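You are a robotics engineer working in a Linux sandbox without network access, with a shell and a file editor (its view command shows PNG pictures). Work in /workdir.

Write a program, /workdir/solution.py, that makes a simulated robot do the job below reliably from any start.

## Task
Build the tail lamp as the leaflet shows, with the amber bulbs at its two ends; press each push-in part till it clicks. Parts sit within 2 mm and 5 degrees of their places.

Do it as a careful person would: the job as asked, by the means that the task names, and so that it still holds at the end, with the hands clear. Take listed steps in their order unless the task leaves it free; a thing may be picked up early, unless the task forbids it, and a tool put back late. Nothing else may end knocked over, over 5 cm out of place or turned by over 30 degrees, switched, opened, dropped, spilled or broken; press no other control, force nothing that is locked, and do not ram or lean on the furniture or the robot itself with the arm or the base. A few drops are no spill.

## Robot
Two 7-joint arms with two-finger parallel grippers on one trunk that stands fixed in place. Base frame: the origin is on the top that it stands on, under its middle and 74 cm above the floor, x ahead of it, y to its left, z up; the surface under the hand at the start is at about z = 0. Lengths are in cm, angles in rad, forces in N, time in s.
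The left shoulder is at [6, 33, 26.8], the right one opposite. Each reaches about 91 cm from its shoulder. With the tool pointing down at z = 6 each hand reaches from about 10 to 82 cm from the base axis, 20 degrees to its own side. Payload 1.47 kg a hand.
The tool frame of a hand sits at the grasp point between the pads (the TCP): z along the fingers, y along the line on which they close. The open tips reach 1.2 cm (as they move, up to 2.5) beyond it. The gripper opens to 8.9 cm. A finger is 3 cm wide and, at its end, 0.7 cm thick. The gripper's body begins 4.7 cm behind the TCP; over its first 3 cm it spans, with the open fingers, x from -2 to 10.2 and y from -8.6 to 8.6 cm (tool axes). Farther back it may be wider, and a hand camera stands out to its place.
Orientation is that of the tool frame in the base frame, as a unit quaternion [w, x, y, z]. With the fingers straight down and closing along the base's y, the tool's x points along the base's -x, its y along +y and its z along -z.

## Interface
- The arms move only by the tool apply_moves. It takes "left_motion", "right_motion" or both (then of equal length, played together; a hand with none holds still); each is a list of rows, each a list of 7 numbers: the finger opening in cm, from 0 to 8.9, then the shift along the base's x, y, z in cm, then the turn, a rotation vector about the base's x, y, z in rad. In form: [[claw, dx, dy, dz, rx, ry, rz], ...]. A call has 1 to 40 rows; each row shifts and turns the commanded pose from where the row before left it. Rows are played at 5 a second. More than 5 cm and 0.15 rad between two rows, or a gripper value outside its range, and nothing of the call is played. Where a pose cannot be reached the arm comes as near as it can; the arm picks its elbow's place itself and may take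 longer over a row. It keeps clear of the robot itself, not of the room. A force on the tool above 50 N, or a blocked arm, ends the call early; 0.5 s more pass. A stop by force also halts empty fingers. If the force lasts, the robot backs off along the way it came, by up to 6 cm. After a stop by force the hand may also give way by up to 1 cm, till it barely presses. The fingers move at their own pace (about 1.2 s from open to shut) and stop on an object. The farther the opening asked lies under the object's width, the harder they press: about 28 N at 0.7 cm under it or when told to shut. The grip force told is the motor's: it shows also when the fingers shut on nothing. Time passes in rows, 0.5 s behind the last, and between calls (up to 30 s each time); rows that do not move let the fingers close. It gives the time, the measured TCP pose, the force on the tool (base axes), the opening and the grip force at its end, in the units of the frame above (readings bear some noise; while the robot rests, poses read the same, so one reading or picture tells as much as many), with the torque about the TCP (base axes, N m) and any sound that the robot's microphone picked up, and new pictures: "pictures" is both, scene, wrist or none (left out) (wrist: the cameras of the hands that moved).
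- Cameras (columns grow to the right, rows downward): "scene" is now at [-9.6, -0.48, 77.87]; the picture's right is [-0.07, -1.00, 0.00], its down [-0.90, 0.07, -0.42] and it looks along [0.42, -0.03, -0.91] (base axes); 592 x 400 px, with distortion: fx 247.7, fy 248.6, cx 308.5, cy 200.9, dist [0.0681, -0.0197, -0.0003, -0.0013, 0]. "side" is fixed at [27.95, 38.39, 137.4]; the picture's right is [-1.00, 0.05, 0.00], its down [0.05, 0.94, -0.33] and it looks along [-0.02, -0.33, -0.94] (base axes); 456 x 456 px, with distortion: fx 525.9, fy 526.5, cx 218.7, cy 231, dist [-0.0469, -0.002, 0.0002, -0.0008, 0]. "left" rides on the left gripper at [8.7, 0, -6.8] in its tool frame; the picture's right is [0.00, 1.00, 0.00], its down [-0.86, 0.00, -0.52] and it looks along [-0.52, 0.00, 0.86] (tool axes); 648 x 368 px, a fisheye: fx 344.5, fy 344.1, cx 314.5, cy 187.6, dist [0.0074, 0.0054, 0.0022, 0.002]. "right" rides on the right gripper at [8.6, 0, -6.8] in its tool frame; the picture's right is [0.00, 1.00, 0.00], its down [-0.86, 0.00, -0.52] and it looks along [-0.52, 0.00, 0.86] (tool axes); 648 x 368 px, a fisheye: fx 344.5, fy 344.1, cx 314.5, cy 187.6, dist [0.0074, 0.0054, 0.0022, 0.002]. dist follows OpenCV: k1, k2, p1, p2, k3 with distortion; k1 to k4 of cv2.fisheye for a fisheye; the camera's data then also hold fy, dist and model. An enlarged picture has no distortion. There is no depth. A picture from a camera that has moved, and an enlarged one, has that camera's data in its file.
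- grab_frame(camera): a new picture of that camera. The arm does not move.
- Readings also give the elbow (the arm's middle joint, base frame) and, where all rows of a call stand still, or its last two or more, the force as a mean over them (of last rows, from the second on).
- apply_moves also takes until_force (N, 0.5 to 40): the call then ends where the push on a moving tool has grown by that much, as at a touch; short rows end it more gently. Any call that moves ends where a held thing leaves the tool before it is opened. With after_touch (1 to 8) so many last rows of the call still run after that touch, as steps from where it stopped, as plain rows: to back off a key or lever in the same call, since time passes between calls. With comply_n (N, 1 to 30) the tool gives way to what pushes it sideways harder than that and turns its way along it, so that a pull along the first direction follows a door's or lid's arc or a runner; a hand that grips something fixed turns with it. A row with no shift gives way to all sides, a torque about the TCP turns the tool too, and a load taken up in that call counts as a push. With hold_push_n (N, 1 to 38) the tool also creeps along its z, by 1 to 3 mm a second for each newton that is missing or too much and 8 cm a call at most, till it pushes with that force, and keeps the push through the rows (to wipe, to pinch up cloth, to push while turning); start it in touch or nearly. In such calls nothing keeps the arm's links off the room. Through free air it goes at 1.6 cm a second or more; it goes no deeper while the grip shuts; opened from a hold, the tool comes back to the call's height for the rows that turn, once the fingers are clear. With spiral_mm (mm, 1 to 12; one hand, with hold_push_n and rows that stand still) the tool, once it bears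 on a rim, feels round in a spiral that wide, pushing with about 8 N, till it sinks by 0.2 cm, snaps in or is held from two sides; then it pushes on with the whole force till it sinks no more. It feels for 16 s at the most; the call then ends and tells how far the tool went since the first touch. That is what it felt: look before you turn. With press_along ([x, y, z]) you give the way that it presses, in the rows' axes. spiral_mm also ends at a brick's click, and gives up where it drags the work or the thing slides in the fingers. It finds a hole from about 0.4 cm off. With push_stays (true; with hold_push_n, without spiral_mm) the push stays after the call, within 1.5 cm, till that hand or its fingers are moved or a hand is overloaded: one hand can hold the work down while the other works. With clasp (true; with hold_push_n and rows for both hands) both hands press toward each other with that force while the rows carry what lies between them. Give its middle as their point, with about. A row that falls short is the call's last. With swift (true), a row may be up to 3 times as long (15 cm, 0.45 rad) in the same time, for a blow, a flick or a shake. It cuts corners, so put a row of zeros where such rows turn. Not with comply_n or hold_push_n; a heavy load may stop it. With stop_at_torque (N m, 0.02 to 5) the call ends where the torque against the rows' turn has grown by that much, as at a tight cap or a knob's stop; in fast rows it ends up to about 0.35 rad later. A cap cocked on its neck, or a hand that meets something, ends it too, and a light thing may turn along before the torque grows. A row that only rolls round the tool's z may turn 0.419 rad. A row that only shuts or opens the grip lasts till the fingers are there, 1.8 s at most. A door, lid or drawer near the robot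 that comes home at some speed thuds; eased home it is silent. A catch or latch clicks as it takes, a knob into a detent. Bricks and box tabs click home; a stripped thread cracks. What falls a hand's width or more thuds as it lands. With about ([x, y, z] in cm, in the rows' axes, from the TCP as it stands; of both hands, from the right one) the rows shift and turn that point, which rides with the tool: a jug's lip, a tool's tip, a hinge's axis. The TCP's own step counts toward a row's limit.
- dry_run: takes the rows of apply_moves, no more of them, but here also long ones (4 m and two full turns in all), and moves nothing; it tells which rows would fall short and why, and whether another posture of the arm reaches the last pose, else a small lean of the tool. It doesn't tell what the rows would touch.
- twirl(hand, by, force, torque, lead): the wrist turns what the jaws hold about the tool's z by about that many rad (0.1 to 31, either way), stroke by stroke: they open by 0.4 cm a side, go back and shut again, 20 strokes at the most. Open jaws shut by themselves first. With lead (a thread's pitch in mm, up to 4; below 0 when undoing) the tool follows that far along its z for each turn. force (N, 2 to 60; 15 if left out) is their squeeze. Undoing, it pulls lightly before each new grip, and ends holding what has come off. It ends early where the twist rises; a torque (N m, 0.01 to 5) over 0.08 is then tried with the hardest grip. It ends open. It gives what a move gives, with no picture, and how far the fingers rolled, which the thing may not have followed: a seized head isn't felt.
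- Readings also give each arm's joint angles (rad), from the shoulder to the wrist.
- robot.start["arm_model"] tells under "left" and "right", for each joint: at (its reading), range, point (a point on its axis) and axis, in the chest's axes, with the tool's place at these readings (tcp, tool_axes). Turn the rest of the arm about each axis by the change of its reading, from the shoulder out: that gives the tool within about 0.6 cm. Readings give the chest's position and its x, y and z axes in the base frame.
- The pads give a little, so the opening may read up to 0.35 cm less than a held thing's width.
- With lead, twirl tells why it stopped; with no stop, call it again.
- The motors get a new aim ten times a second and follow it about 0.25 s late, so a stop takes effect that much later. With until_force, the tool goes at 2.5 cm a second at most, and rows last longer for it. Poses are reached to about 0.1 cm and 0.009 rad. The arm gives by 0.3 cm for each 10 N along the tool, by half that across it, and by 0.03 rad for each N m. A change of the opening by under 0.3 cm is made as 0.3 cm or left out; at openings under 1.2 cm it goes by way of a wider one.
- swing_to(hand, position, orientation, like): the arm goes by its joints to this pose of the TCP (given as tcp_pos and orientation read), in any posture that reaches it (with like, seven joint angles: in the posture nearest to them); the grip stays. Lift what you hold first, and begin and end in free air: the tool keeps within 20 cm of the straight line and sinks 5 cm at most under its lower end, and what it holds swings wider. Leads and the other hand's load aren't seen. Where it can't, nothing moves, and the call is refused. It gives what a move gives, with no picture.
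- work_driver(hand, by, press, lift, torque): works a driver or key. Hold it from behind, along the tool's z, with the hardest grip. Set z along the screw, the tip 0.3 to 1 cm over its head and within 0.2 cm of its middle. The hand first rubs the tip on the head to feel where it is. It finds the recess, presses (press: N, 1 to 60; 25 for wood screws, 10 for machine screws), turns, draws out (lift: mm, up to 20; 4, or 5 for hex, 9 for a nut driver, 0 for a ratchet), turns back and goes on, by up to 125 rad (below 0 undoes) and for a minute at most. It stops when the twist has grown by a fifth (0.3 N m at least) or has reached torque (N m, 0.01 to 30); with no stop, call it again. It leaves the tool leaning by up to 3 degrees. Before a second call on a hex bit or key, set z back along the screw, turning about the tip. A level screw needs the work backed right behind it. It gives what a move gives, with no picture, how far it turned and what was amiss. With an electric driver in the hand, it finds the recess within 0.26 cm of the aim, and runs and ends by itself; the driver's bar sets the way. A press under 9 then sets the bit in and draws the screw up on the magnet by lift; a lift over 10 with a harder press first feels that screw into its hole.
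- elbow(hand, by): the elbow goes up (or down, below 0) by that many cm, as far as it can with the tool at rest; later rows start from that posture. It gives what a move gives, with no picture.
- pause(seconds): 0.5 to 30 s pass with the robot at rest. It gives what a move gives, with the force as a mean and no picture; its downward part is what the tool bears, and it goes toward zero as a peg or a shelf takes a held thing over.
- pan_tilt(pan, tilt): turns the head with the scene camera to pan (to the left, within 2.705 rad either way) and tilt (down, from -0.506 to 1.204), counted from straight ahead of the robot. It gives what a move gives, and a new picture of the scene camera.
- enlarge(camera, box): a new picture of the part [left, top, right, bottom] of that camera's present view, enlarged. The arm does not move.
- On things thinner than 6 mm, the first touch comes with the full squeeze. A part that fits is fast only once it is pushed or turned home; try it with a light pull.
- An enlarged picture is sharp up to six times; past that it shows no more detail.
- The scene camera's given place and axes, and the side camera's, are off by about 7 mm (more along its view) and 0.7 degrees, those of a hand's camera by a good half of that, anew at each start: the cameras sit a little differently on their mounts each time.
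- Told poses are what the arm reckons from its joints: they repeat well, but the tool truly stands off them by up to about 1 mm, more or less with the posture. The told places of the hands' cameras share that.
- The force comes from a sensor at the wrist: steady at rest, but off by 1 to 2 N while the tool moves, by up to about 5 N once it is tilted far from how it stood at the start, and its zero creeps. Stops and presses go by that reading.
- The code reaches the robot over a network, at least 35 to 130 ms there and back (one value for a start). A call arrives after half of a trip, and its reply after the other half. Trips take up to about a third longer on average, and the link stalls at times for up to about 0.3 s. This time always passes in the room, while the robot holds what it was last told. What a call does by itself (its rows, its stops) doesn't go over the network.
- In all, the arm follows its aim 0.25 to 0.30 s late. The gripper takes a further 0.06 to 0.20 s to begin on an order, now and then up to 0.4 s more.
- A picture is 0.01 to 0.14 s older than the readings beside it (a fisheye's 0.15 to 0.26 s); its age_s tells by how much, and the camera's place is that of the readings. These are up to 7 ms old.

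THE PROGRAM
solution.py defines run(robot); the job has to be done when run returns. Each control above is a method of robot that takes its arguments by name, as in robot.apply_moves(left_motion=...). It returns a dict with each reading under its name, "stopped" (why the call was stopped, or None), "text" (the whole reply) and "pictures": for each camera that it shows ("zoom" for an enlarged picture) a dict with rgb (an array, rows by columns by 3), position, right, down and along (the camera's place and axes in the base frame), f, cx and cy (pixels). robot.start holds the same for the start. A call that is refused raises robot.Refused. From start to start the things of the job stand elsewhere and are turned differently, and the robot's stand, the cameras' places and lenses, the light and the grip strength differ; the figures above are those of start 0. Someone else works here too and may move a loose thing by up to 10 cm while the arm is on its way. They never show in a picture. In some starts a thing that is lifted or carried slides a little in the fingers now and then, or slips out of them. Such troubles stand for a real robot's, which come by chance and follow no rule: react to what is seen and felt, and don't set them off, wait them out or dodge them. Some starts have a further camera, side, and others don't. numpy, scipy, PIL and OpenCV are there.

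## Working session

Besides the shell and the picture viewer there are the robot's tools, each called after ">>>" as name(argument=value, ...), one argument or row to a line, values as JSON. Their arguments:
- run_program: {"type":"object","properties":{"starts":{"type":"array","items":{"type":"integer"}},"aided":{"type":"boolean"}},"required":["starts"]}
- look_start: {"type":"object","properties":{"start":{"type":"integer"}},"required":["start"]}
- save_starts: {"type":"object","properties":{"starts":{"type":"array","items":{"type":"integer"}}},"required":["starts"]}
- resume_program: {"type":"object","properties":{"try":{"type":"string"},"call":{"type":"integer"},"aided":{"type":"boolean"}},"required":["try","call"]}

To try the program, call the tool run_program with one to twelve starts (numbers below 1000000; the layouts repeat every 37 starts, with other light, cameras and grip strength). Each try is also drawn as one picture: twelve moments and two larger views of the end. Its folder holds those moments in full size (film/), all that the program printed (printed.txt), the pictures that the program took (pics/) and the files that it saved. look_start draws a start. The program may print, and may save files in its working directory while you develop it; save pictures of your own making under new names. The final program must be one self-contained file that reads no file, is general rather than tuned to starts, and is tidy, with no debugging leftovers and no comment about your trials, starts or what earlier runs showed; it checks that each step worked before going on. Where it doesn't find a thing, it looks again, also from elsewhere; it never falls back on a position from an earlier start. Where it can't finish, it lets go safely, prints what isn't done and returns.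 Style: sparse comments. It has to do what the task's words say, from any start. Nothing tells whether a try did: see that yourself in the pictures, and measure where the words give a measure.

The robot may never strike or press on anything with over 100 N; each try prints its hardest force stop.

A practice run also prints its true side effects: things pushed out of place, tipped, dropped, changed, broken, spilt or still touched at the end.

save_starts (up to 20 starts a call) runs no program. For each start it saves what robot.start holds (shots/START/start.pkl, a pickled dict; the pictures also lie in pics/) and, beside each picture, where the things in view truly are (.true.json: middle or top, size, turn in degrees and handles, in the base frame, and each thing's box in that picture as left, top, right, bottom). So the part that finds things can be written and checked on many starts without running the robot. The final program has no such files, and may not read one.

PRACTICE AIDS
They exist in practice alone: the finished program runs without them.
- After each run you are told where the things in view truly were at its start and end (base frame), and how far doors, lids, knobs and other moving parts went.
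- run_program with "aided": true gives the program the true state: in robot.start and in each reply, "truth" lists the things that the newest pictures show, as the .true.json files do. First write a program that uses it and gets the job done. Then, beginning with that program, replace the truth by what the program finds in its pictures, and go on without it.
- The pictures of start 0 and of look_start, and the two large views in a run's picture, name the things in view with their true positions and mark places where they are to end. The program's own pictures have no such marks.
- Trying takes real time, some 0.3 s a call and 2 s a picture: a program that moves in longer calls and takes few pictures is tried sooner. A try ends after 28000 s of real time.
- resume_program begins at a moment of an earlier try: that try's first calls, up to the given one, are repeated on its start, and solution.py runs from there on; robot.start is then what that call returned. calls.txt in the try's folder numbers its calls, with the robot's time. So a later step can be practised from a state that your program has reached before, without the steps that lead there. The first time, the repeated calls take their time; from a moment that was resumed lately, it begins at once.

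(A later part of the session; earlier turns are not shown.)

```bash
cd /workdir && cat src/d_parts.py src/d_find.py && cat dev/go_on.py dev/trace.py dev/ed.py
```

```text
# ---------------------------------------------------------------- the parts (origin: the middle of the foot; z up when fitted)

class Kind:
    """One sort of part.

    colours and marks are shapes, each with the cue that it shows: the first find the part, the second tell
    its twins apart (poses with one outline). body is what the fingers take: half sizes along x and y (one
    radius if round), bottom and top; stem is the same for one that stands on its head. entry is the height of
    the foot where it meets the mouth of its seat. rests are the slopes at which it may be put down, and flips
    the poses upside down that look much like it. pitch is the best lean of the fingers to its axis, slant the
    greatest (in degrees) with which it is fitted, bite the least depth of a grasp, and force what it takes to click."""

    def __init__(self, name, side, shape, colours, body, seats, entry, marks=(), twins=(), rests=(0,),
                 squeeze=0.8, pitch=0.0, slant=50, force=30, stem=None, flips=(), bite=0.3):
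        self.name, self.side, self.shape, self.colours, self.marks, self.twins = name, side, shape, colours, list(marks), twins
        self.half, self.low, self.top = np.resize(body[:-2], 2), body[-2], body[-1]
        self.round, self.stem, self.flips, self.bite = len(body) == 3, stem, flips, bite
        self.seats, self.depth = [pose(seat) for seat in seats], entry - seats[0][2]
        self.rests, self.squeeze, self.pitch, self.slant, self.force = rests, squeeze, pitch, slant, force
        self.height = shape.corners[:, 2].max()
        self.looks = colours + [(shape, None)]
        self.swell = 0.012 / self.half.min()


def spins(n):
    return [pose(R=turn(Z * yaw)) for yaw in np.arange(n) * TAU / 2 / n]


def cup_kind():
    bowl, rim = lathe((1.5, 0), (2.4, 0.9), (2.4, 1.8)), lathe((2.4, 1.77), (2.4, 1.8))
    shape = Shape([bowl], [ring(2.4, 1.8), ring(2.27, 1.8), ring(1.27, 0.3)], clear=1)
    return Kind("reflector cup", "left", shape, [(Shape([bowl]), grey), (Shape([rim], hidden=[bowl - 0.05 * Z]), grey)],
                (2.4, 0.9, 1.8), [(x, 0, FLOOR) for x in SOCKETS], 3.8, rests=(0, 0.7, 1.25, 1.7))


def bulb_kind(name, cue, wedge, r, top, filament, seats, entry):
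    neck = wedge[2]
    dome = [(r * np.cos(a), top - r * (1 - np.sin(a))) for a in np.linspace(0, 1.5, 7)]
    bulb, base = lathe((0.81 * r, neck), (r, neck + 0.43 * r), *dome, n=32), block(*wedge[:2], 0, neck, r=0.04)
    (x0, z0), (x1, z1), (_, z2) = filament
    thread = wire([(x0, 0, z0), (x1, 0, z1), (0, 0, z2), (-x1, 0, z1), (-x0, 0, z0)], 0.021)
    stub = lathe((wedge[0] * 0.7, 0), (wedge[0] * 0.7, neck), n=12)
    colours = [(Shape([bulb, stub] if cue is glass else [bulb]), cue)]
    marks = [(Shape([base], [oblong(*wedge, r=0.04)], clear=1), None), (Shape(thread, clear=4), shade)]
    return Kind(name, "left", Shape([bulb], hidden=[base], clear=2), colours, (r, neck + 0.43 * r, top - 0.87 * r),
                seats, entry, marks, spins(36), (0, TAU / 4), slant=10, force=21, flips=[pose(Z * (neck + top), DOWN)])


def lens_kind(name, cue, hx, hy, top, ribs, seats):
    r = 0.27
    box = np.vstack([oblong(hx, hy, 0, r=0.5)] + [oblong(hx - inset, hy - inset, top - r + r * np.sin(a), r=0.5 - inset)
                                                  for a in np.linspace(0, TAU / 4, 4) for inset in [r - r * np.cos(a)]])
    bars = [block(0.15, hy - 0.55, top - 0.4, top - 0.3, x) for x in (np.arange(ribs) - (ribs - 1) / 2) * 0.6]
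    size, middle = np.array([hx, hy, top / 2]), pose((0, 0, top / 2))
    turns = [R for R in Rotation.create_group("O").as_matrix() if np.abs(np.abs(R) @ size - size).max() < 0.35]
    twins = [middle @ pose(R=R) @ inv(middle) for R in turns if R[:, 0].sum() > 0]
    return Kind(name, "right", Shape([box]), [(Shape([box]), cue)], (hx, hy, 0.2, top - 0.4), seats, RIM,
                [(Shape(bars, clear=ribs), light)], twins, rests=(0, TAU / 4))


def reflector_kind():
    pin, disc = lathe((0.3, 0), (0.35, 0.1), (0.35, 1.0), n=16), lathe((1.59, 1.0), (1.59, 1.77))
    face = lathe((1.5, 1.77), (1.5, 1.81), (0.7, 1.94))
    colours = [(Shape([face], hidden=[disc, pin]), red), (Shape([disc, pin], hidden=[face]), black)]
    return Kind("round reflector", "right", Shape([disc, face, pin]), colours, (1.59, 1.0, 1.77),
                [(s * PIN_X, LEDGE_Y, 1.8) for s in (-1, 1)], FLOOR, rests=(0.65, 1.25, 1.7))


def stud_kind(name, cue, stem, neck, head, top, bore, bevel, foot, entry, **handling):
    solids = [lathe((head - bevel, neck), (head, neck + bevel), (head, top - bevel), (head - bevel, top), n=32),
              lathe((stem - 0.06, 0), (stem, 0.08), (stem, neck), n=24)]
    shape = Shape(solids, [ring(head - bevel, top), ring(bore, top - bevel / 2), ring(bore, 0)])
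    return Kind(name, "left", shape, [(Shape(solids), cue)], (head, neck + bevel, top - bevel),
                [(s * TAB_X, 0, foot) for s in (-1, 1)], entry, stem=([stem], 0.05, neck - 0.12), **handling)


def relay_kind():
    base, can = lathe((1.46, 1.0), (1.46, 1.55)), lathe((1.4, 1.55), (1.4, 4.22), (1.27, 4.35))
    blades = [block(0.06, 0.3, 0, 1.0, x) for x in (-0.6, 0.6)]
    colours = [(Shape([can], hidden=[base]), blue), (Shape([base], hidden=[can]), black)]
    return Kind("relay", "right", Shape([can, base], [ring(1.3, 4.35)], blades), colours, (1.4, 1.55, 4.22),
                [(0, RELAY_Y, 2.3)], 3.29, [(Shape(blades, hidden=[base, can]), brass)], spins(36), (0, TAU / 4),
                pitch=-0.55, slant=30)


LARGE = ((0.66, 0.2, 0.9), 0.98, 3.8, ((0.19, 0.9), (0.39, 2.48), (0, 2.62)))
SMALL = ((0.41, 0.11, 0.7), 0.56, 2.5, ((0.11, 0.7), (0.22, 1.68), (0, 1.78)))
CUP, REFLECTOR, RELAY = cup_kind(), reflector_kind(), relay_kind()
AMBER = bulb_kind("amber bulb", amber, *LARGE, [(x, 0, 2.9) for x in SOCKETS[::3]], 3.8)
CLEAR = bulb_kind("clear bulb", glass, *LARGE, [(x, 0, 2.9) for x in SOCKETS[1:3]], 3.8)
SMALL_BULB = bulb_kind("small bulb", glass, *SMALL, [(0, LEDGE_Y, 2.9)], 3.6)
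INDICATOR = lens_kind("indicator lens", grey, 2.9, 2.9, 4.5, 8, [(x, 0, 2.85) for x in SOCKETS[::3]])
RED_LENS = lens_kind("red lens", red, 5.7, 2.9, 4.5, 17, [(0, 0, 2.85)])
SMALL_LENS = lens_kind("small lens", grey, 2.1, 1.3, 3.2, 5, [(0, LEDGE_Y, 2.85)])
GROMMET = stud_kind("grommet", black, 0.66, 0.93, 1.1, 1.85, 0.43, 0.13, 1.45, TAB_TOP, rests=(0, 1.17, 1.75), squeeze=0.45, bite=0.5)
COLLAR = stud_kind("steel collar", zinc, 0.4, 1.7, 0.8, 2.21, 0.28, 0.02, 1.6, 3.3, rests=(0, 1.33, 1.85))
LEAFLET_ORDER = (CUP, AMBER, CLEAR, SMALL_BULB, INDICATOR, RED_LENS, SMALL_LENS, REFLECTOR, GROMMET, COLLAR, RELAY)
PLAINEST_FIRST = (RED_LENS, RELAY, AMBER, CUP, REFLECTOR, COLLAR, GROMMET, INDICATOR, SMALL_LENS, CLEAR, SMALL_BULB)


class Part:
    def __init__(self, kind, T, score=1.0):
        self.kind, self.pose, self.score, self.tries = kind, T, score, 0

    @property
    def middle(self):
        return move(self.pose, self.kind.shape.middle)

    @property
    def top(self):
        return (self.kind.shape.corners @ self.pose[2, :3]).max() + self.pose[2, 3]

    @property
    def yaw(self):
        """Of a held part: the turn about its axis that brings the fingers' line onto y."""
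        return np.arctan2(self.pose[1, 0], self.pose[1, 1])

    @property
    def thing(self):
        return self.kind.shape, self.pose

    def overlaps(self, other):
        return any(s.depth(move(inv(a.pose), b.middle[None]))[0] > -0.6 * min(b.kind.half.min(), 1.0)
                   for a, b in ((self, other), (other, self)) for s in a.kind.shape.solids)


# ---------------------------------------------------------------- finding parts

def attitudes(kind):
    """Turns that sample every way in which the kind can lie."""
    found = []
    for slope in np.radians((0, 20, 40, 60, 76, 90, 110, 135, 160, 180) if kind.round else (0, 14, 35, 62, 90)):
        n = max(1, int((20 if kind.round else 18) * np.sin(slope) ** 0.7))
        for bearing in np.arange(n) * TAU / n:
            lean = turn(slope * np.array([np.cos(bearing), np.sin(bearing), 0]))
            yaws = [0] if kind.round else np.arange(12) * TAU / 24
            found += [lean @ turn(Z * yaw) for yaw in yaws]
    return np.array(found)


def blobs(views, kind, middle, half, count, top=4.4):
    """Places at which the views agree on a patch of the kind's colour and size."""
    size = min(kind.half.mean(), 2.5)
    step, found = max(0.2, size / 5), []
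    for z in np.arange(0.5 * size, top, max(0.5, size / 2)):
        shown = []
        for view in views:
            plans = [plan_of(view, view.map(cue), middle, half, z, step) for _, cue in kind.colours]
            grid, _, seen = plans[0]
            plan, weight = np.max([p[1] for p in plans], axis=0) * seen, seen.astype(np.float32)
            inner, outer = (blur(plan, s * size / step) / (blur(weight, s * size / step) + 0.02) for s in (0.45, 1.3))
            shown.append(np.where(seen, np.sqrt(np.maximum(inner - outer, 0)), np.nan))
        score = (np.nansum(shown, 0) / (np.isfinite(shown).sum(0) + 0.7)).astype(np.float32)
        peaks = (score >= cv2.dilate(score, np.ones((5, 5)))) & (score > 0.1)
        found += zip(score[peaks], map(tuple, grid[peaks]))
    places = []
    for _, place in sorted(found, reverse=True):
        if len(places) < count and all(norm(np.subtract(place, p) * (1, 1, 0.4)) > 1.1 * size + 0.3 for p in places):
            places.append(place)
    return np.array(places).reshape(-1, 3)


def band(images):
    n = images.shape[-1]
    fine, wide = (np.exp(-0.5 * (np.subtract.outer(np.arange(n), np.arange(n)) / s) ** 2, dtype=np.float32) for s in (0.9, 3.0))
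    fine, wide = fine / fine.sum(1, keepdims=True), wide / wide.sum(1, keepdims=True)
    return fine @ images @ fine.T - wide @ images @ wide.T


def likeness(view, kind, turns, place, offsets):
    """How well the view's colours match the kind, for each turn of it and each offset of its middle from place."""
    size, slack, fill = 40, 10, 13
    zoom = fill / kind.shape.radius / view.scale(place)
    origin = view.project(place)
    ticks = (np.arange(size + 2 * slack) - (size - 1) / 2 - slack) / zoom
    pixels = origin + np.stack(np.meshgrid(ticks, ticks), -1)
    seen = view.sees(pixels).astype(np.float32)
    share = seen[20:-20, 20:-20].mean()
    if share < 0.5:
        return 0, 0
    match, energy = 0, 1e-6
    for shape, cue in kind.colours:
        patch = sample(blur(view.map(cue), 0.4 / zoom) if zoom < 0.7 else view.map(cue), pixels)
        patch = band(np.where(seen > 0, patch, np.median(patch[seen > 0]))) * seen
        masks = np.zeros((len(turns), size, size), np.uint8)
        spots = [place + np.einsum("nij,kj->nki", turns, s.corners - kind.shape.middle) for s in shape.solids]
        clouds = [(view.project(p) - origin) * zoom * 0.97 + (size - 1) / 2 for p in spots]
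        far = np.argsort([-norm(p.mean(1) - view.eye) for p in spots], axis=0)
        for n, mask in enumerate(masks):
            for k in far[:, n]:
                paint(mask, [clouds[k][n]], int(shape.solids[k].drawn))
        masks = band(masks.astype(np.float32)).reshape(len(turns), -1)
        windows = np.lib.stride_tricks.sliding_window_view(patch, (size, size)).reshape(-1, size * size)
        match, energy = match + masks @ windows.T, energy + (masks ** 2).sum(1)
    i, j = np.round((view.project(place + offsets) - origin) * zoom).astype(int).clip(-slack, slack).T + slack
    return (match / np.sqrt(energy * np.median(energy))[:, None])[:, j * (2 * slack + 1) + i], share


def guesses(views, kind, place, count):
    """The likeliest poses of a part of this kind near that place."""
    turns, r = attitudes(kind), kind.shape.radius
    steps = np.linspace(-0.54, 0.54, 13) * r
    offsets = np.stack(np.meshgrid(steps, steps, steps[::2] * 1.3), -1).reshape(-1, 3)
    found = [likeness(view, kind, turns, place, offsets) for view in views]
    if sum(share for _, share in found) < min(1.5, 0.7 * len(views)):
        return []
    score = sum(np.tanh(1.3 * s) for s, _ in found) / (sum(share for _, share in found) + 0.3)
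    bottom = (turns[:, 2] @ (kind.shape.corners - kind.shape.middle).T).min(1)[:, None] + place[2] + offsets[:, 2]
    score = score * ramp(bottom, -0.5 - 0.2 * r, -0.2) * (1 + 0.02 * turns[:, 2, 2:])
    chosen = []
    for n in np.argsort(-score.max(1)):
        if all(turns[n, :, 2] @ T[:3, 2] < 0.85 for _, T in chosen):
            chosen.append((score[n].max(), pose(place + offsets[score[n].argmax()] - turns[n] @ kind.shape.middle, turns[n])))
            if len(chosen) == count:
                break
    return [(s, T) for s, T in chosen if s > 0.75 * chosen[0][0]]


def coarseness(views, T):
    """The width of a pixel at the part, in cm."""
    return 1 / np.mean([view.scale(T[:3, 3]) for view in views])


def settle(views, kind, T, rough=True):
    """Fits a part to the views, and tells how well its outline shows there."""
    r, pixel = kind.shape.radius, coarseness(views, T)
    spin = 1e-4 if kind.round else 0.2
    if rough:
        T = fit(views, kind.colours, T, (0.3 * r,) * 3 + (0.25, 0.25, spin), (0.14 * r + 2 * pixel, 0.08 * r + 2 * pixel, 0.04 * r + 2 * pixel))
    T = fit(views, kind.looks, T, (0.2, 0.2, 0.2, 0.1, 0.1, spin / 2), (0.06 + 1.5 * pixel, 0.03 + 1.5 * pixel), swell=kind.swell)
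    sunk = ramp(move(T, kind.shape.corners)[:, 2].min(), -0.7, -0.3)
    return Part(kind, T, sunk * agreement(views, kind.looks, T, 0.04 + pixel))


def best_twin(views, part):
    """Of the poses with one outline, takes the one at which the ribs, the wedge or the blades show."""
    kind, within = part.kind, 0.02 + coarseness(views, part.pose)
    poses = [part.pose @ twin for twin in kind.twins]
    if not kind.round:
        poses = [fit(views, kind.colours, T, (0.2, 0.2, 0.2, 0.03, 0.03, 0.03), (0.3, 0.15)) for T in poses]
        poses = [fit(views, kind.colours + kind.marks, T, (0.1, 0.1, 0.1, 0.02, 0.02, 0.02), (0.15, 0.1)) for T in poses]
    scores = np.array([sum(agreement(views, [mark], T, within) for mark in kind.marks) for T in poses])
    if kind.round:
        scores = np.convolve(np.r_[scores[-1], scores, scores[0]], (0.25, 0.5, 0.25), "valid")
    else:
        scores += [0.04 * T[2, 2] for T in poses]
    part.pose, part.scores = poses[scores.argmax()], scores
    return scores.max()


def find(views, kind, places, known, hints=()):
    """Parts of this kind at these places that are none of the known ones, the clearest first."""
    starts = [g for place in places for g in guesses(views, kind, place, 3)]
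    best = max([s for s, _ in starts], default=0)
    parts = []
    for s, T in starts + [(0.95 * best, T) for T in hints]:
        if s > max(0.4 * best, 0.08) and not any(Part(kind, T).overlaps(other) for other in known):
            parts.append(settle(views, kind, T))
            parts[-1].raw = (s, parts[-1].score)
            parts[-1].score *= np.sqrt(s)
    found = []
    for part in sorted(parts, key=lambda p: -p.score):
        if not any(part.overlaps(other) for other in known + found):
            found.append(part)
    return found


def find_held(view, arm, thorough):
    """Fits the part that an arm holds; it can only have slid along the pads or turned between them.

    Unless thorough, the part is kept as it is where the view does not speak against that."""
    tool, part, kind = arm.tool, arm.part, arm.part.kind
    about = tool @ pose(np.clip(move(part.pose, Z * (kind.low + kind.top) / 2), (-1.2, 0, -1), (1.2, 0, fingertip(arm.span) - 0.3)))

    def attempt(step, spread, reaches):
        """The pose fitted from a start that far off, how well it shows, and how likely that makes it."""
        T = nudged(about, np.array(step, float)) @ inv(about) @ tool @ part.pose
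        if len(reaches) > 3:
            T = fit([view], kind.colours, T, spread, reaches, about, 0.02, 0.03)
        T = fit([view], kind.looks, T, spread, reaches[-3:], about, 0.02, 0.03)
        score, moved = agreement([view], kind.looks, T, 0.06), inv(about) @ T @ inv(tool @ part.pose) @ about
        return T, score, score - 0.5 * abs(moved[0, 3]) - 0.15 * abs(rotvec(moved[:3, :3])[1])

    still, slid = (0.06, 0.05, 0.08, 0.01, 0.05 if kind.round else 0.02, 0.01), (0.1, 0.05, 0.5, 0.01, 0.15, 0.01)
    T, score, _ = attempt(REST, still, (0.2, 0.1, 0.07))
    others = [attempt(REST, slid, (0.6, 0.35, 0.2, 0.1, 0.07))]
    if score < max(0.8 * part.score, 0.56):
        starts = [(x, z, 0) for x in (-0.35, 0, 0.35) for z in (-0.4, 0, 0.4, 0.8, 1.2, 1.6)]
        starts += [(0, z, pitch) for z in (0, 0.6) for pitch in (-0.35, 0.35, -0.8, 0.8)]
        others += [attempt((x, 0, z, 0, pitch, 0), slid, (0.4, 0.25, 0.12, 0.07)) for x, z, pitch in starts]
    better = max(others, key=lambda found: found[2])
    slipped = better[2] > score + 0.13
    found = Part(kind, *better[:2]) if slipped else Part(kind, T, score)
    if kind.round and kind.marks:
        turned = Part(kind, found.pose)
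        if not thorough or best_twin([view], turned) > 0.3:
            T = fit([view], kind.marks, turned.pose, (0.04, 0.04, 0.04, 0.01, 0.01, 0.1), (0.08, 0.05, 0.03))
            twist = heading(inv(found.pose) @ T)
            found.pose, slipped = nudged(found.pose, np.r_[0, 0, 0, Z * twist]), slipped or abs(twist) > 0.04
    if not thorough and not slipped:
        return part
    found.pose = inv(tool) @ found.pose
    return found
_persist = Job.persist
def _go_on(self, step, tries):
    if tries < 12: return _persist(self, step, tries)
    if not _persist(self, step, 6): print('GAVE UP')
    return True
Job.persist = _go_on


# ---- development trace (never part of the final program)
import os, sys, resource, pickle, time, traceback, builtins
cv2.setNumThreads(1)
np.set_printoptions(precision=2, suppress=True, linewidth=200)
_LOG = None; _N = [0]; _PICS = []; _T0 = time.time(); _ALL = []; _SW = []
def _log(*a):
    builtins.print(*a, file=_LOG, flush=True)
def print(*a):
    _log('##', *a); _ALL.append(f'{_N[0]}:' + ' '.join(map(str, a)).replace('Trying again: ', ''))
def _p(T): return f'{T[:3,3]} t{np.degrees(tilt(T)):.0f} y{np.degrees(heading(T)):.0f}'
def _fmt(x):
    if isinstance(x, Part): return f'<{x.kind.name} {x.middle} t{np.degrees(tilt(x.pose)):.0f} y{np.degrees(heading(x.pose)):.0f} s{x.score:.2f}>'
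    if isinstance(x, Kind): return x.name
    if isinstance(x, Arm): return x.side
    if isinstance(x, View): return f'V{getattr(x,"n","")}'
    if isinstance(x, np.ndarray): return '{' + _p(x) + '}' if x.shape == (4, 4) else str(x) if x.size < 8 else f'array{x.shape}'
    if isinstance(x, (list, tuple)): return '[' + ' '.join(_fmt(y) for y in x[:5]) + ']'
    if isinstance(x, float): return f'{x:.2f}'
    return str(x)[:40]
_call = Cell.call
def _traced(self, name, **k):
    _N[0] += 1
    q0 = self.arms[k['hand']].joints if 'hand' in k else None
    try: return _call(self, name, **k)
    except self.robot.Refused as e:
        _log(f'  {_N[0]} {name} REFUSED', str(e)[:200]); raise
    finally:
        side = k.get('hand') or ('left' if 'left_motion' in k else 'right' if 'right_motion' in k else None)
        if name == 'swing_to': _SW.append((side, q0, k['like'], self.arms[side].joints, self.arms[side].other.joints))
        if not side and self.state['heard']: _log(f'  {_N[0]} {name} HEARD', self.state['heard'])
        if side:
            a = self.arms[side]; s = self.state
            o = ' '.join(f'{x}={y}' for x, y in k.items() if x in ('until_force', 'hold_push_n', 'spiral_mm'))
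            d = np.sum(k[side + '_motion'], 0)[1:4] if name == 'apply_moves' else ''
            _log(f'  {_N[0]} {name[:5]} {side[0]} {d} {o} -> {a.tool[:3,3]} t{np.degrees(np.arccos(min(1,-a.tool[2,2]))):.0f} F{a.read("force")} w{a.width:.2f} g{a.read("grip_force"):.0f}', 'HEARD ' + str(s['heard']) if s['heard'] else '', 'STOP ' + s['stopped'].split(':', 1)[-1].split(';')[0].replace('the force on the tool changed by as much as was asked', 'touch')[:70] if s['stopped'] else '', s.get(f'the {side} tool went since the first touch', '') if 'spiral_mm' in k else '')
        if name == 'enlarge':
            _PICS.append(dict(n=_N[0], cam=k['camera'], tag='', pic={x: y for x, y in self.state['pictures']['zoom'].items() if x != 'rgb'}, truth=self.state.get('truth')))
Cell.call = _traced
_picture = Cell.picture
def _tpicture(self, arm, target, radius):
    v = _picture(self, arm, target, radius); v.n = len(_PICS) - 1
    _PICS[-1].update(tag=sys._getframe(1).f_code.co_name + '/' + sys._getframe(2).f_code.co_name, mount=arm.mount, white=arm.white, tool=arm.tool, width=arm.width, housing=self.housing, leaflet=(self.room.leaflet, self.room.half),
                     held=arm.part and (arm.part.kind.name, arm.part.pose, arm.part.score), fits=[])
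    return v
Cell.picture = _tpicture
def _wrap(owner, name, after=None):
    f = getattr(owner, name) if owner else globals()[name]
    def g(*a, **k):
        args = ' '.join(_fmt(x) for x in (a[1:] if owner else a[:2] if name == 'find' else a[:1] if name in ('find_held', 'refit_housing', 'best_twin') else a)); t = time.process_time()
        if owner in (Job, Cell): _log(f'> {name} {args}')
        r = f(*a, **k)
        extra = after(a, r) if after else ''
        if r is not None or extra or owner not in (Job, Cell): _log(f'< {name}', '' if owner in (Job, Cell) else args, '=', _fmt(r), extra or '', f'{time.process_time() - t:.1f}s')
        return r
    setattr(owner, name, g) if owner else globals().__setitem__(name, g)
def _inspected(a, r):
    for v in r[1]: _PICS[v.n]['fits'].append((a[1].kind.name, a[1].pose))
    return _fmt(a[1])
def _surveyed(a, r):
    for p in _PICS[-4:]: p['fits'] = [(q.kind.name, q.pose) for q in a[0].loose]
    return '\n   ' + '\n   '.join(_fmt(p) for p in a[0].loose) + '\n   doubtful ' + ' '.join(_fmt(p) for p in a[0].doubtful)
def _held(a, r):
    _PICS[a[0].n]['fits'].append((r.kind.name, a[1].tool @ r.pose)); d = r.pose @ inv(a[1].part.pose)
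    return f'moved {r.middle - a[1].part.middle} {rotvec(d[:3,:3])}'
def _housed(a, r):
    for v in a[0]: _PICS[v.n]['fits'].append(('housing', r[0]))
    return f'moved {move(r[0], a[2]) - move(a[1], a[2])} {difference(a[1], r[0])[5]:.3f}'
for _n in ('pick', 'insert', 'press', 'restage', 'make_room', 'shove', 'put_aside', 'work_on', 'sits', 'set_down'): _wrap(Job, _n)
_wrap(Job, 'line_up')
_wrap(Cell, 'inspect', _inspected); _wrap(Cell, 'survey', _surveyed); _wrap(Cell, 'search'); _wrap(Cell, 'refind_housing')
_wrap(Planner, 'direct', lambda a, r: r and f'pitch {np.degrees(np.arcsin(-r[1][2,0])):.0f} tip {r[1][:3,3] + r[1][:3,2] * fingertip(r[2])} pick tilt {np.degrees(np.arccos(min(1,-(a[1].pose @ r[1])[2,2]))):.0f}')
_wrap(None, 'find', lambda a, r: ' '.join(f'{p.raw[0]:.2f}/{p.raw[1]:.2f}' for p in r[:6])); _wrap(None, 'find_held', _held); _wrap(None, 'refit_housing', _housed); _wrap(None, 'best_twin')
_wrap(None, 'calibrate', lambda a, r: r and f'{difference(np.eye(4), r[0])} agree {[round(agreement([v], [(HOUSING, None)], r[1]), 2) for v in a[0]]}')
_run = run
def run(robot):
    global _LOG
    _LOG = open('log.txt', 'w')
    try: _run(robot)
    except Exception:
        _log(traceback.format_exc()); _ALL.append(traceback.format_exc()[-700:])
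    finally:
        pickle.dump(_PICS, open('log.pkl', 'wb')); pickle.dump(_SW, open('swings.pkl', 'wb'))
        builtins.print(f'{_N[0]} calls {len(_PICS)} pics {time.time() - _T0:.0f}s cpu {time.process_time():.0f}s {resource.getrusage(0).ru_maxrss >> 10}MB |', ' '.join(_ALL).replace('the ', '')[-600:])
import os; os.chdir('/workdir')
def sub(path, old, new):
    s = open(path).read(); assert s.count(old) == 1, (path, old, s.count(old)); open(path, 'w').write(s.replace(old, new))
def between(path, a, b, new):
    s = open(path).read(); i = s.index(a); j = s.index(b, i); open(path, 'w').write(s[:i] + new + s[j:])
G, K, U, V, L, R, F, A, P, C, J, T = [f'src/{n}.py' for n in 'a_geom b_kin c_cues c_view d_lamp d_parts d_find e_arm f_plan g_cell h_job'.split()] + ['dev/trace.py']
```

```bash
cd /workdir && cat src/e_arm.py
```

```text
# ---------------------------------------------------------------- moving

class Trouble(Exception):
    """A step did not go as planned; it may be tried again. Round the place, if one is given, things are not as they were seen."""

    def __init__(self, text, place=None):
        super().__init__(text)
        self.place = None if place is None else place * (1, 1, 0) + Z


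class NoWay(Trouble):
    """The arm cannot get to a posture from where it is."""


def steps(a, b, step, most):
    whole = np.r_[b[:3, 3] - a[:3, 3], rotvec(b[:3, :3] @ a[:3, :3].T)]
    n = int(np.clip(np.ceil(max(norm(whole[:3]) / step, norm(whole[3:]) / 0.1)), 1, most))
    return [whole / n] * n


class Arm:
    def __init__(self, cell, side):
        self.cell, self.side = cell, side
        self.claw = OPEN
        self.mount = np.eye(4)
        self.offset, self.told = np.zeros(3), np.eye(4)
        self.white = np.zeros(3)
        self.part, self.span = None, 0.0
        self.bent = np.zeros(3)
        self.goal, self.shunned = None, []

    def read(self, name):
        return np.array(self.cell.state[f"{self.side}_{name}"], float)

    @property
    def joints(self):
        return self.read("joint angles")

    @property
    def width(self):
        return float(self.read("gripper_width"))

    @property
    def squeezing(self):
        return self.read("grip_force") > 1.2

    @property
    def tool(self):
        w, x, y, z = self.read("orientation")
        return pose(self.read("tcp_pos") + self.offset, Rotation.from_quat([x, y, z, w]).as_matrix())

    @property
    def aim(self):
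        """The pose from which the next rows count."""
        told = shifted(self.told, self.offset)
        error = difference(told, self.tool)
        return told if norm(error[:3]) < 0.16 and norm(error[3:]) < 0.03 else self.tool

    @property
    def other(self):
        return next(arm for arm in self.cell.arms.values() if arm is not self)

    @property
    def tips(self):
        """The outermost points of the fingers and of what they hold."""
        tips = oblong(1.6, self.claw / 2 + 1.2, 2.5)
        if self.part:
            corners = self.part.kind.shape.corners
            tips = np.vstack([tips, move(self.part.pose, block(*corners.max(0)[:2], 0, corners[:, 2].max()))])
        return tips

    def above(self, T, more=0.0):
        """The pose over T at which the hand may travel."""
        return shifted(T, uphill(T[:3, 3]) * max(self.cell.floor + 0.6 + more - move(T, self.tips)[:, 2].min(), 0))

    def gaps(self, q, travel=False, beside=WAITING):
        """For each posture, its gaps to the room, the things on the table, the robot and the other arm; the fingers count only as they travel."""
        room, floor, frames, sizes = self.cell.room, self.cell.floor, links(self.side, q), BALLS[:, 5]
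        places, guards = balls(frames), balls(frames, GUARD)
        under = floor if travel else self.cell.skyline(places, sizes) * (LINK < 3)
        to_head = np.hypot(places[:, LINK < 2, 0] + 4, places[:, LINK < 2, 1]) - 14
        to_shoulder = norm(guards - SHOULDER[self.other.side] + (0, 5, 2)) - 9
        to_robot = np.minimum(gap_to_robot(guards, 0), to_shoulder) - GUARD[:, 4] - 0.6 * travel
        to_other = norm(places[:, :, None] - balls(links(self.other.side, beside))[0]) - sizes[:, None] - sizes - 2 - travel
        gaps = [room.gap(places, BALLS[:, 4]), places[..., 2] - sizes - under, to_head, to_robot, to_other.min(2)]
        if travel:
            tips = balls(frames, np.insert(self.tips, 0, 3, axis=1))
            gaps += [room.gap(tips, 1.0), gap_to_robot(tips, 0), tips[..., 2] - floor]
        return np.stack([gap.min(1) for gap in gaps], 1)

    def strain(self, q, margin):
        """How awkward each posture is: near a joint's end, elbow low, wrist twisted, or near something."""
        ends = np.minimum(q - LOWEST, HIGHEST - q)
        elbow = links(self.side, q)[0][:, 1, 2]
        twisted = np.maximum(np.abs(q[:, [0, 2, 4]]) - 1.0, 0).sum(1)
        gap = np.minimum(self.gaps(q).min(1), 3)
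        barred = (gap < margin) | (ends.min(1) < 0.04 * margin)
        return 8 * np.maximum(0.3 - ends, 0).sum(1) + 0.15 * np.maximum(45 - elbow, 0) + twisted + 0.5 * (3 - gap) + 99 * barred

    def posture(self, *poses, margin=0.0):
        """The best posture at the first pose from which the arm can slide on through the others, and its cost."""
        q = postures(self.side, poses[0])
        if not len(q):
            return None, np.inf
        cost, before = self.strain(q, margin), q
        for T in poses[1:]:
            after = postures(self.side, T)
            if not len(after):
                return None, np.inf
            steps = norm((before[:, None] - after) * (0.5, 1, 0.5, 1, 1, 1, 1))
            nearest = steps.argmin(1)
            cost = np.maximum(cost, self.strain(after, margin)[nearest]) + 8 * np.maximum(steps.min(1) - 0.35, 0)
            before = after[nearest]
        best = (cost + 0.35 * norm((q - self.joints) * (1, 1, 1, 1, 1, 1, 0.3))).argmin()
        return (q[best], cost[best]) if cost[best] < 50 else (None, np.inf)

    def leg(self, a, b, least):
        """Stops on the straight way between two postures, so close that the tool keeps near its line; None if that way is not free."""
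        t = np.linspace(0, 1, int(8 + 7 * np.abs(b - a).max()))[:, None]
        q = a + (b - a) * t
        if (self.gaps(q, True, self.other.joints) < least).any():
            return None
        tcp = links(self.side, q)[0][:, 3]
        if norm(tcp - tcp[0] - (tcp[-1] - tcp[0]) * t).max() < 16 and tcp[:, 2].min() > min(tcp[0, 2], tcp[-1, 2]) - 3.5:
            return [b]
        return [a + (b - a) * k / 3 for k in (1, 2, 3)]

    def lifted(self, q, height):
        """A posture near q with the tool at least that high."""
        for _ in range(3):
            z = links(self.side, q + np.vstack([np.zeros(7), 0.01 * np.eye(7)]))[0][:, 3, 2]
            slope = (z[1:] - z[0]) / 0.01
            q = np.clip(q + slope * max(height - z[0], 0) / (slope @ slope), LOWEST, HIGHEST - 0.06)
        return q

    def detours(self, start, goal):
        """Lists of stops between two postures: lifted, and drawn ever more toward a raised posture."""
        height = links(self.side, [start, goal])[0][:, 3, 2].min() + 5
        for pull, shares, raised in product((0, 0.1, 0.2, 0.35, 0.6, 1), ((0.5,), (0.2, 0.5, 0.8), (0, 0.5, 1)), (REACHING, WAITING)):
            yield [self.lifted(q + pull * (raised - q) * (np.arange(7) < 6), height) for q in start + np.outer(shares, goal - start)]

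    def explore(self, start, goal, least):
        """Stops of a free way, found by growing a tree of short steps from each end."""
        trees = [[start]], [[goal]]
        for k in range(1500):
            own, other = trees[k % 2], trees[1 - k % 2]
            target = self.cell.random.uniform(LOWEST + 0.06, HIGHEST - 0.06)
            path = own[norm(np.array([p[-1] for p in own]) - target).argmin()]
            q = path[-1] + (target - path[-1]) * min(self.cell.random.uniform(0.2, 1.2) / norm(target - path[-1]), 1)
            if self.leg(path[-1], q, least):
                own.append(path + [q])
                rest = other[norm(np.array([p[-1] for p in other]) - q).argmin()]
                if self.leg(q, rest[-1], least):
                    yield (own[-1] + rest[::-1])[::1 - 2 * (k % 2)][1:-1]

    def route(self, goal):
        """A free way to the goal, with as few stops as may be."""
        start = self.joints
        least = np.minimum(self.gaps([start, goal], True, self.other.joints).min(0) - 0.2, 0.3)
        for stops in chain([[]], self.detours(start, goal), self.explore(start, goal, least)):
            stops = [start, *stops, goal]
            if all(self.leg(a, b, least) for a, b in zip(stops, stops[1:])):
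                for k in range(len(stops) - 2, 0, -1):
                    if self.leg(stops[k - 1], stops[k + 1], least):
                        stops.pop(k)
                return [q for a, b in zip(stops, stops[1:]) for q in self.leg(a, b, least)]
        raise NoWay("there is no free way for the arm")

    def swing(self, q):
        """Goes to a posture. A stretch that the robot refuses is halved, and a short one is done in rows."""
        if q is None:
            raise Trouble("a pose is out of reach")
        stops, refusals = self.route(q), 0
        while stops:
            origins, axes = links(self.side, stops[0])
            T = pose(origins[0, 3], axes[0, 3])
            x, y, z, w = Rotation.from_matrix(T[:3, :3]).as_quat().tolist()
            try:
                self.cell.call("swing_to", hand=self.side, position=(T[:3, 3] - self.offset).tolist(),
                               orientation=[w, x, y, z], like=stops[0].tolist())
                self.told = shifted(T, -self.offset)
            except self.cell.robot.Refused:
                refusals += 1
                if refusals > 16:
                    raise NoWay("the arm found no way") from None
                if np.abs(stops[0] - self.joints).max() > 0.3:
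                    stops.insert(0, (stops[0] + self.joints) / 2)
                    continue
                self.rows(steps(self.aim, T, 1.5, 20) + [REST])
            if self.cell.state["stopped"]:
                raise Trouble(f"the arm stopped: {self.cell.state['stopped']}")
            stops.pop(0)
            astray = norm(links(self.side, self.joints)[0] - origins).max() > 6 and (stops or self.gaps(self.joints).min() < 0)
            if astray or norm((self.tool - T)[:3, 3]) > 1.5:
                raise NoWay("the arm did not get where it should")

    def motion(self, rows):
        return {f"{self.side}_motion": [[float(self.claw), *map(float, row)] for row in rows]}

    def rows(self, rows, **options):
        aim, whole = self.aim, np.sum(rows, axis=0)
        self.told = pose(aim[:3, 3] + whole[:3] - self.offset, turn(whole[3:]) @ aim[:3, :3])
        return self.cell.call("apply_moves", **self.motion(rows), **options)

    def hover(self, T, way=Z, slow=0.0):
        """Goes to the height for travel over the way to T."""
        self.goal = T
        self.rise()
        choices = (self.posture(self.above(shifted(T, way * slow), more), T)[0] for more in (0, 1.5, 3))
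        self.swing(next((q for q in choices if q is not None), None))

    def descend(self, T, slow, way=Z, pace=0.15):
        """Comes down to T, over the last stretch slowly and against that way; tells how far short of T it met something."""
        start = shifted(T, way * slow)
        over = shifted(start, uphill(start[:3, 3]) * max(self.aim[2, 3] - start[2, 3], 0))
        rows = steps(self.aim, over, 0.5, 3) + steps(over, start, 0.5, 15) + [REST] + steps(start, T, pace, 20) + [REST]
        if "meet the robot" in self.cell.robot.dry_run(**self.motion(rows))["text"]:
            raise Trouble("the hand would meet the robot")
        stopped = self.rows(rows, until_force=3.5)["stopped"]
        short = (self.tool - T)[:3, 3]
        if not stopped and norm(short) > 0.35:
            raise Trouble("the arm falls short")
        if short @ way > slow + 0.3:
            raise Trouble("the hand met something on its way down", T[:3, 3])
        return short @ way if stopped else 0.0

    def push(self, force, **options):
        """Presses downward, and tells whether it kept that up. The arm stays bent by the push till it rises."""
        stages = (0.55 * force, force) if force > 25 else (force,)
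        stopped = any(self.rows([REST] * 7, hold_push_n=stage, press_along=[0, 0, -1], **options)["stopped"] for stage in stages)
        inward = unit((SHOULDER[self.side] - self.tool[:3, 3]) * (1, 1, 0))
        self.bent = np.zeros(3) if stopped else -0.048 * force * Z + 0.024 * max(force - 5, 0) * inward * ("comply_n" in options)
        return not stopped

    def grip(self, opening):
        if abs(opening - self.claw) > 0.05:
            self.claw = float(np.clip(opening, 0, OPEN))
            self.rows([REST] * 2)

    def release(self, by=0.6):
        part, self.part = self.part, None
        self.grip(self.span + by)
        return Part(part.kind, self.tool @ part.pose)

    def rise(self):
        height = self.above(self.aim)[2, 3] - self.aim[2, 3]
        if height > 0.3:
            up, bent, self.bent = uphill(self.aim[:3, 3]), self.bent, np.zeros(3)
            slow = [np.r_[0.25 * up - bent * (k == 0), 0, 0, 0] for k in range(4)]
            self.rows(slow + steps(pose(), pose(up * max(height - 1, 0)), 1.5, 30) + [REST])

    def park(self):
        if np.abs(self.joints - WAITING)[:6].max() > 0.15:
            self.rise()
            self.swing(np.r_[WAITING[:6], np.clip(self.joints[6], -2.5, 2.5)])
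```

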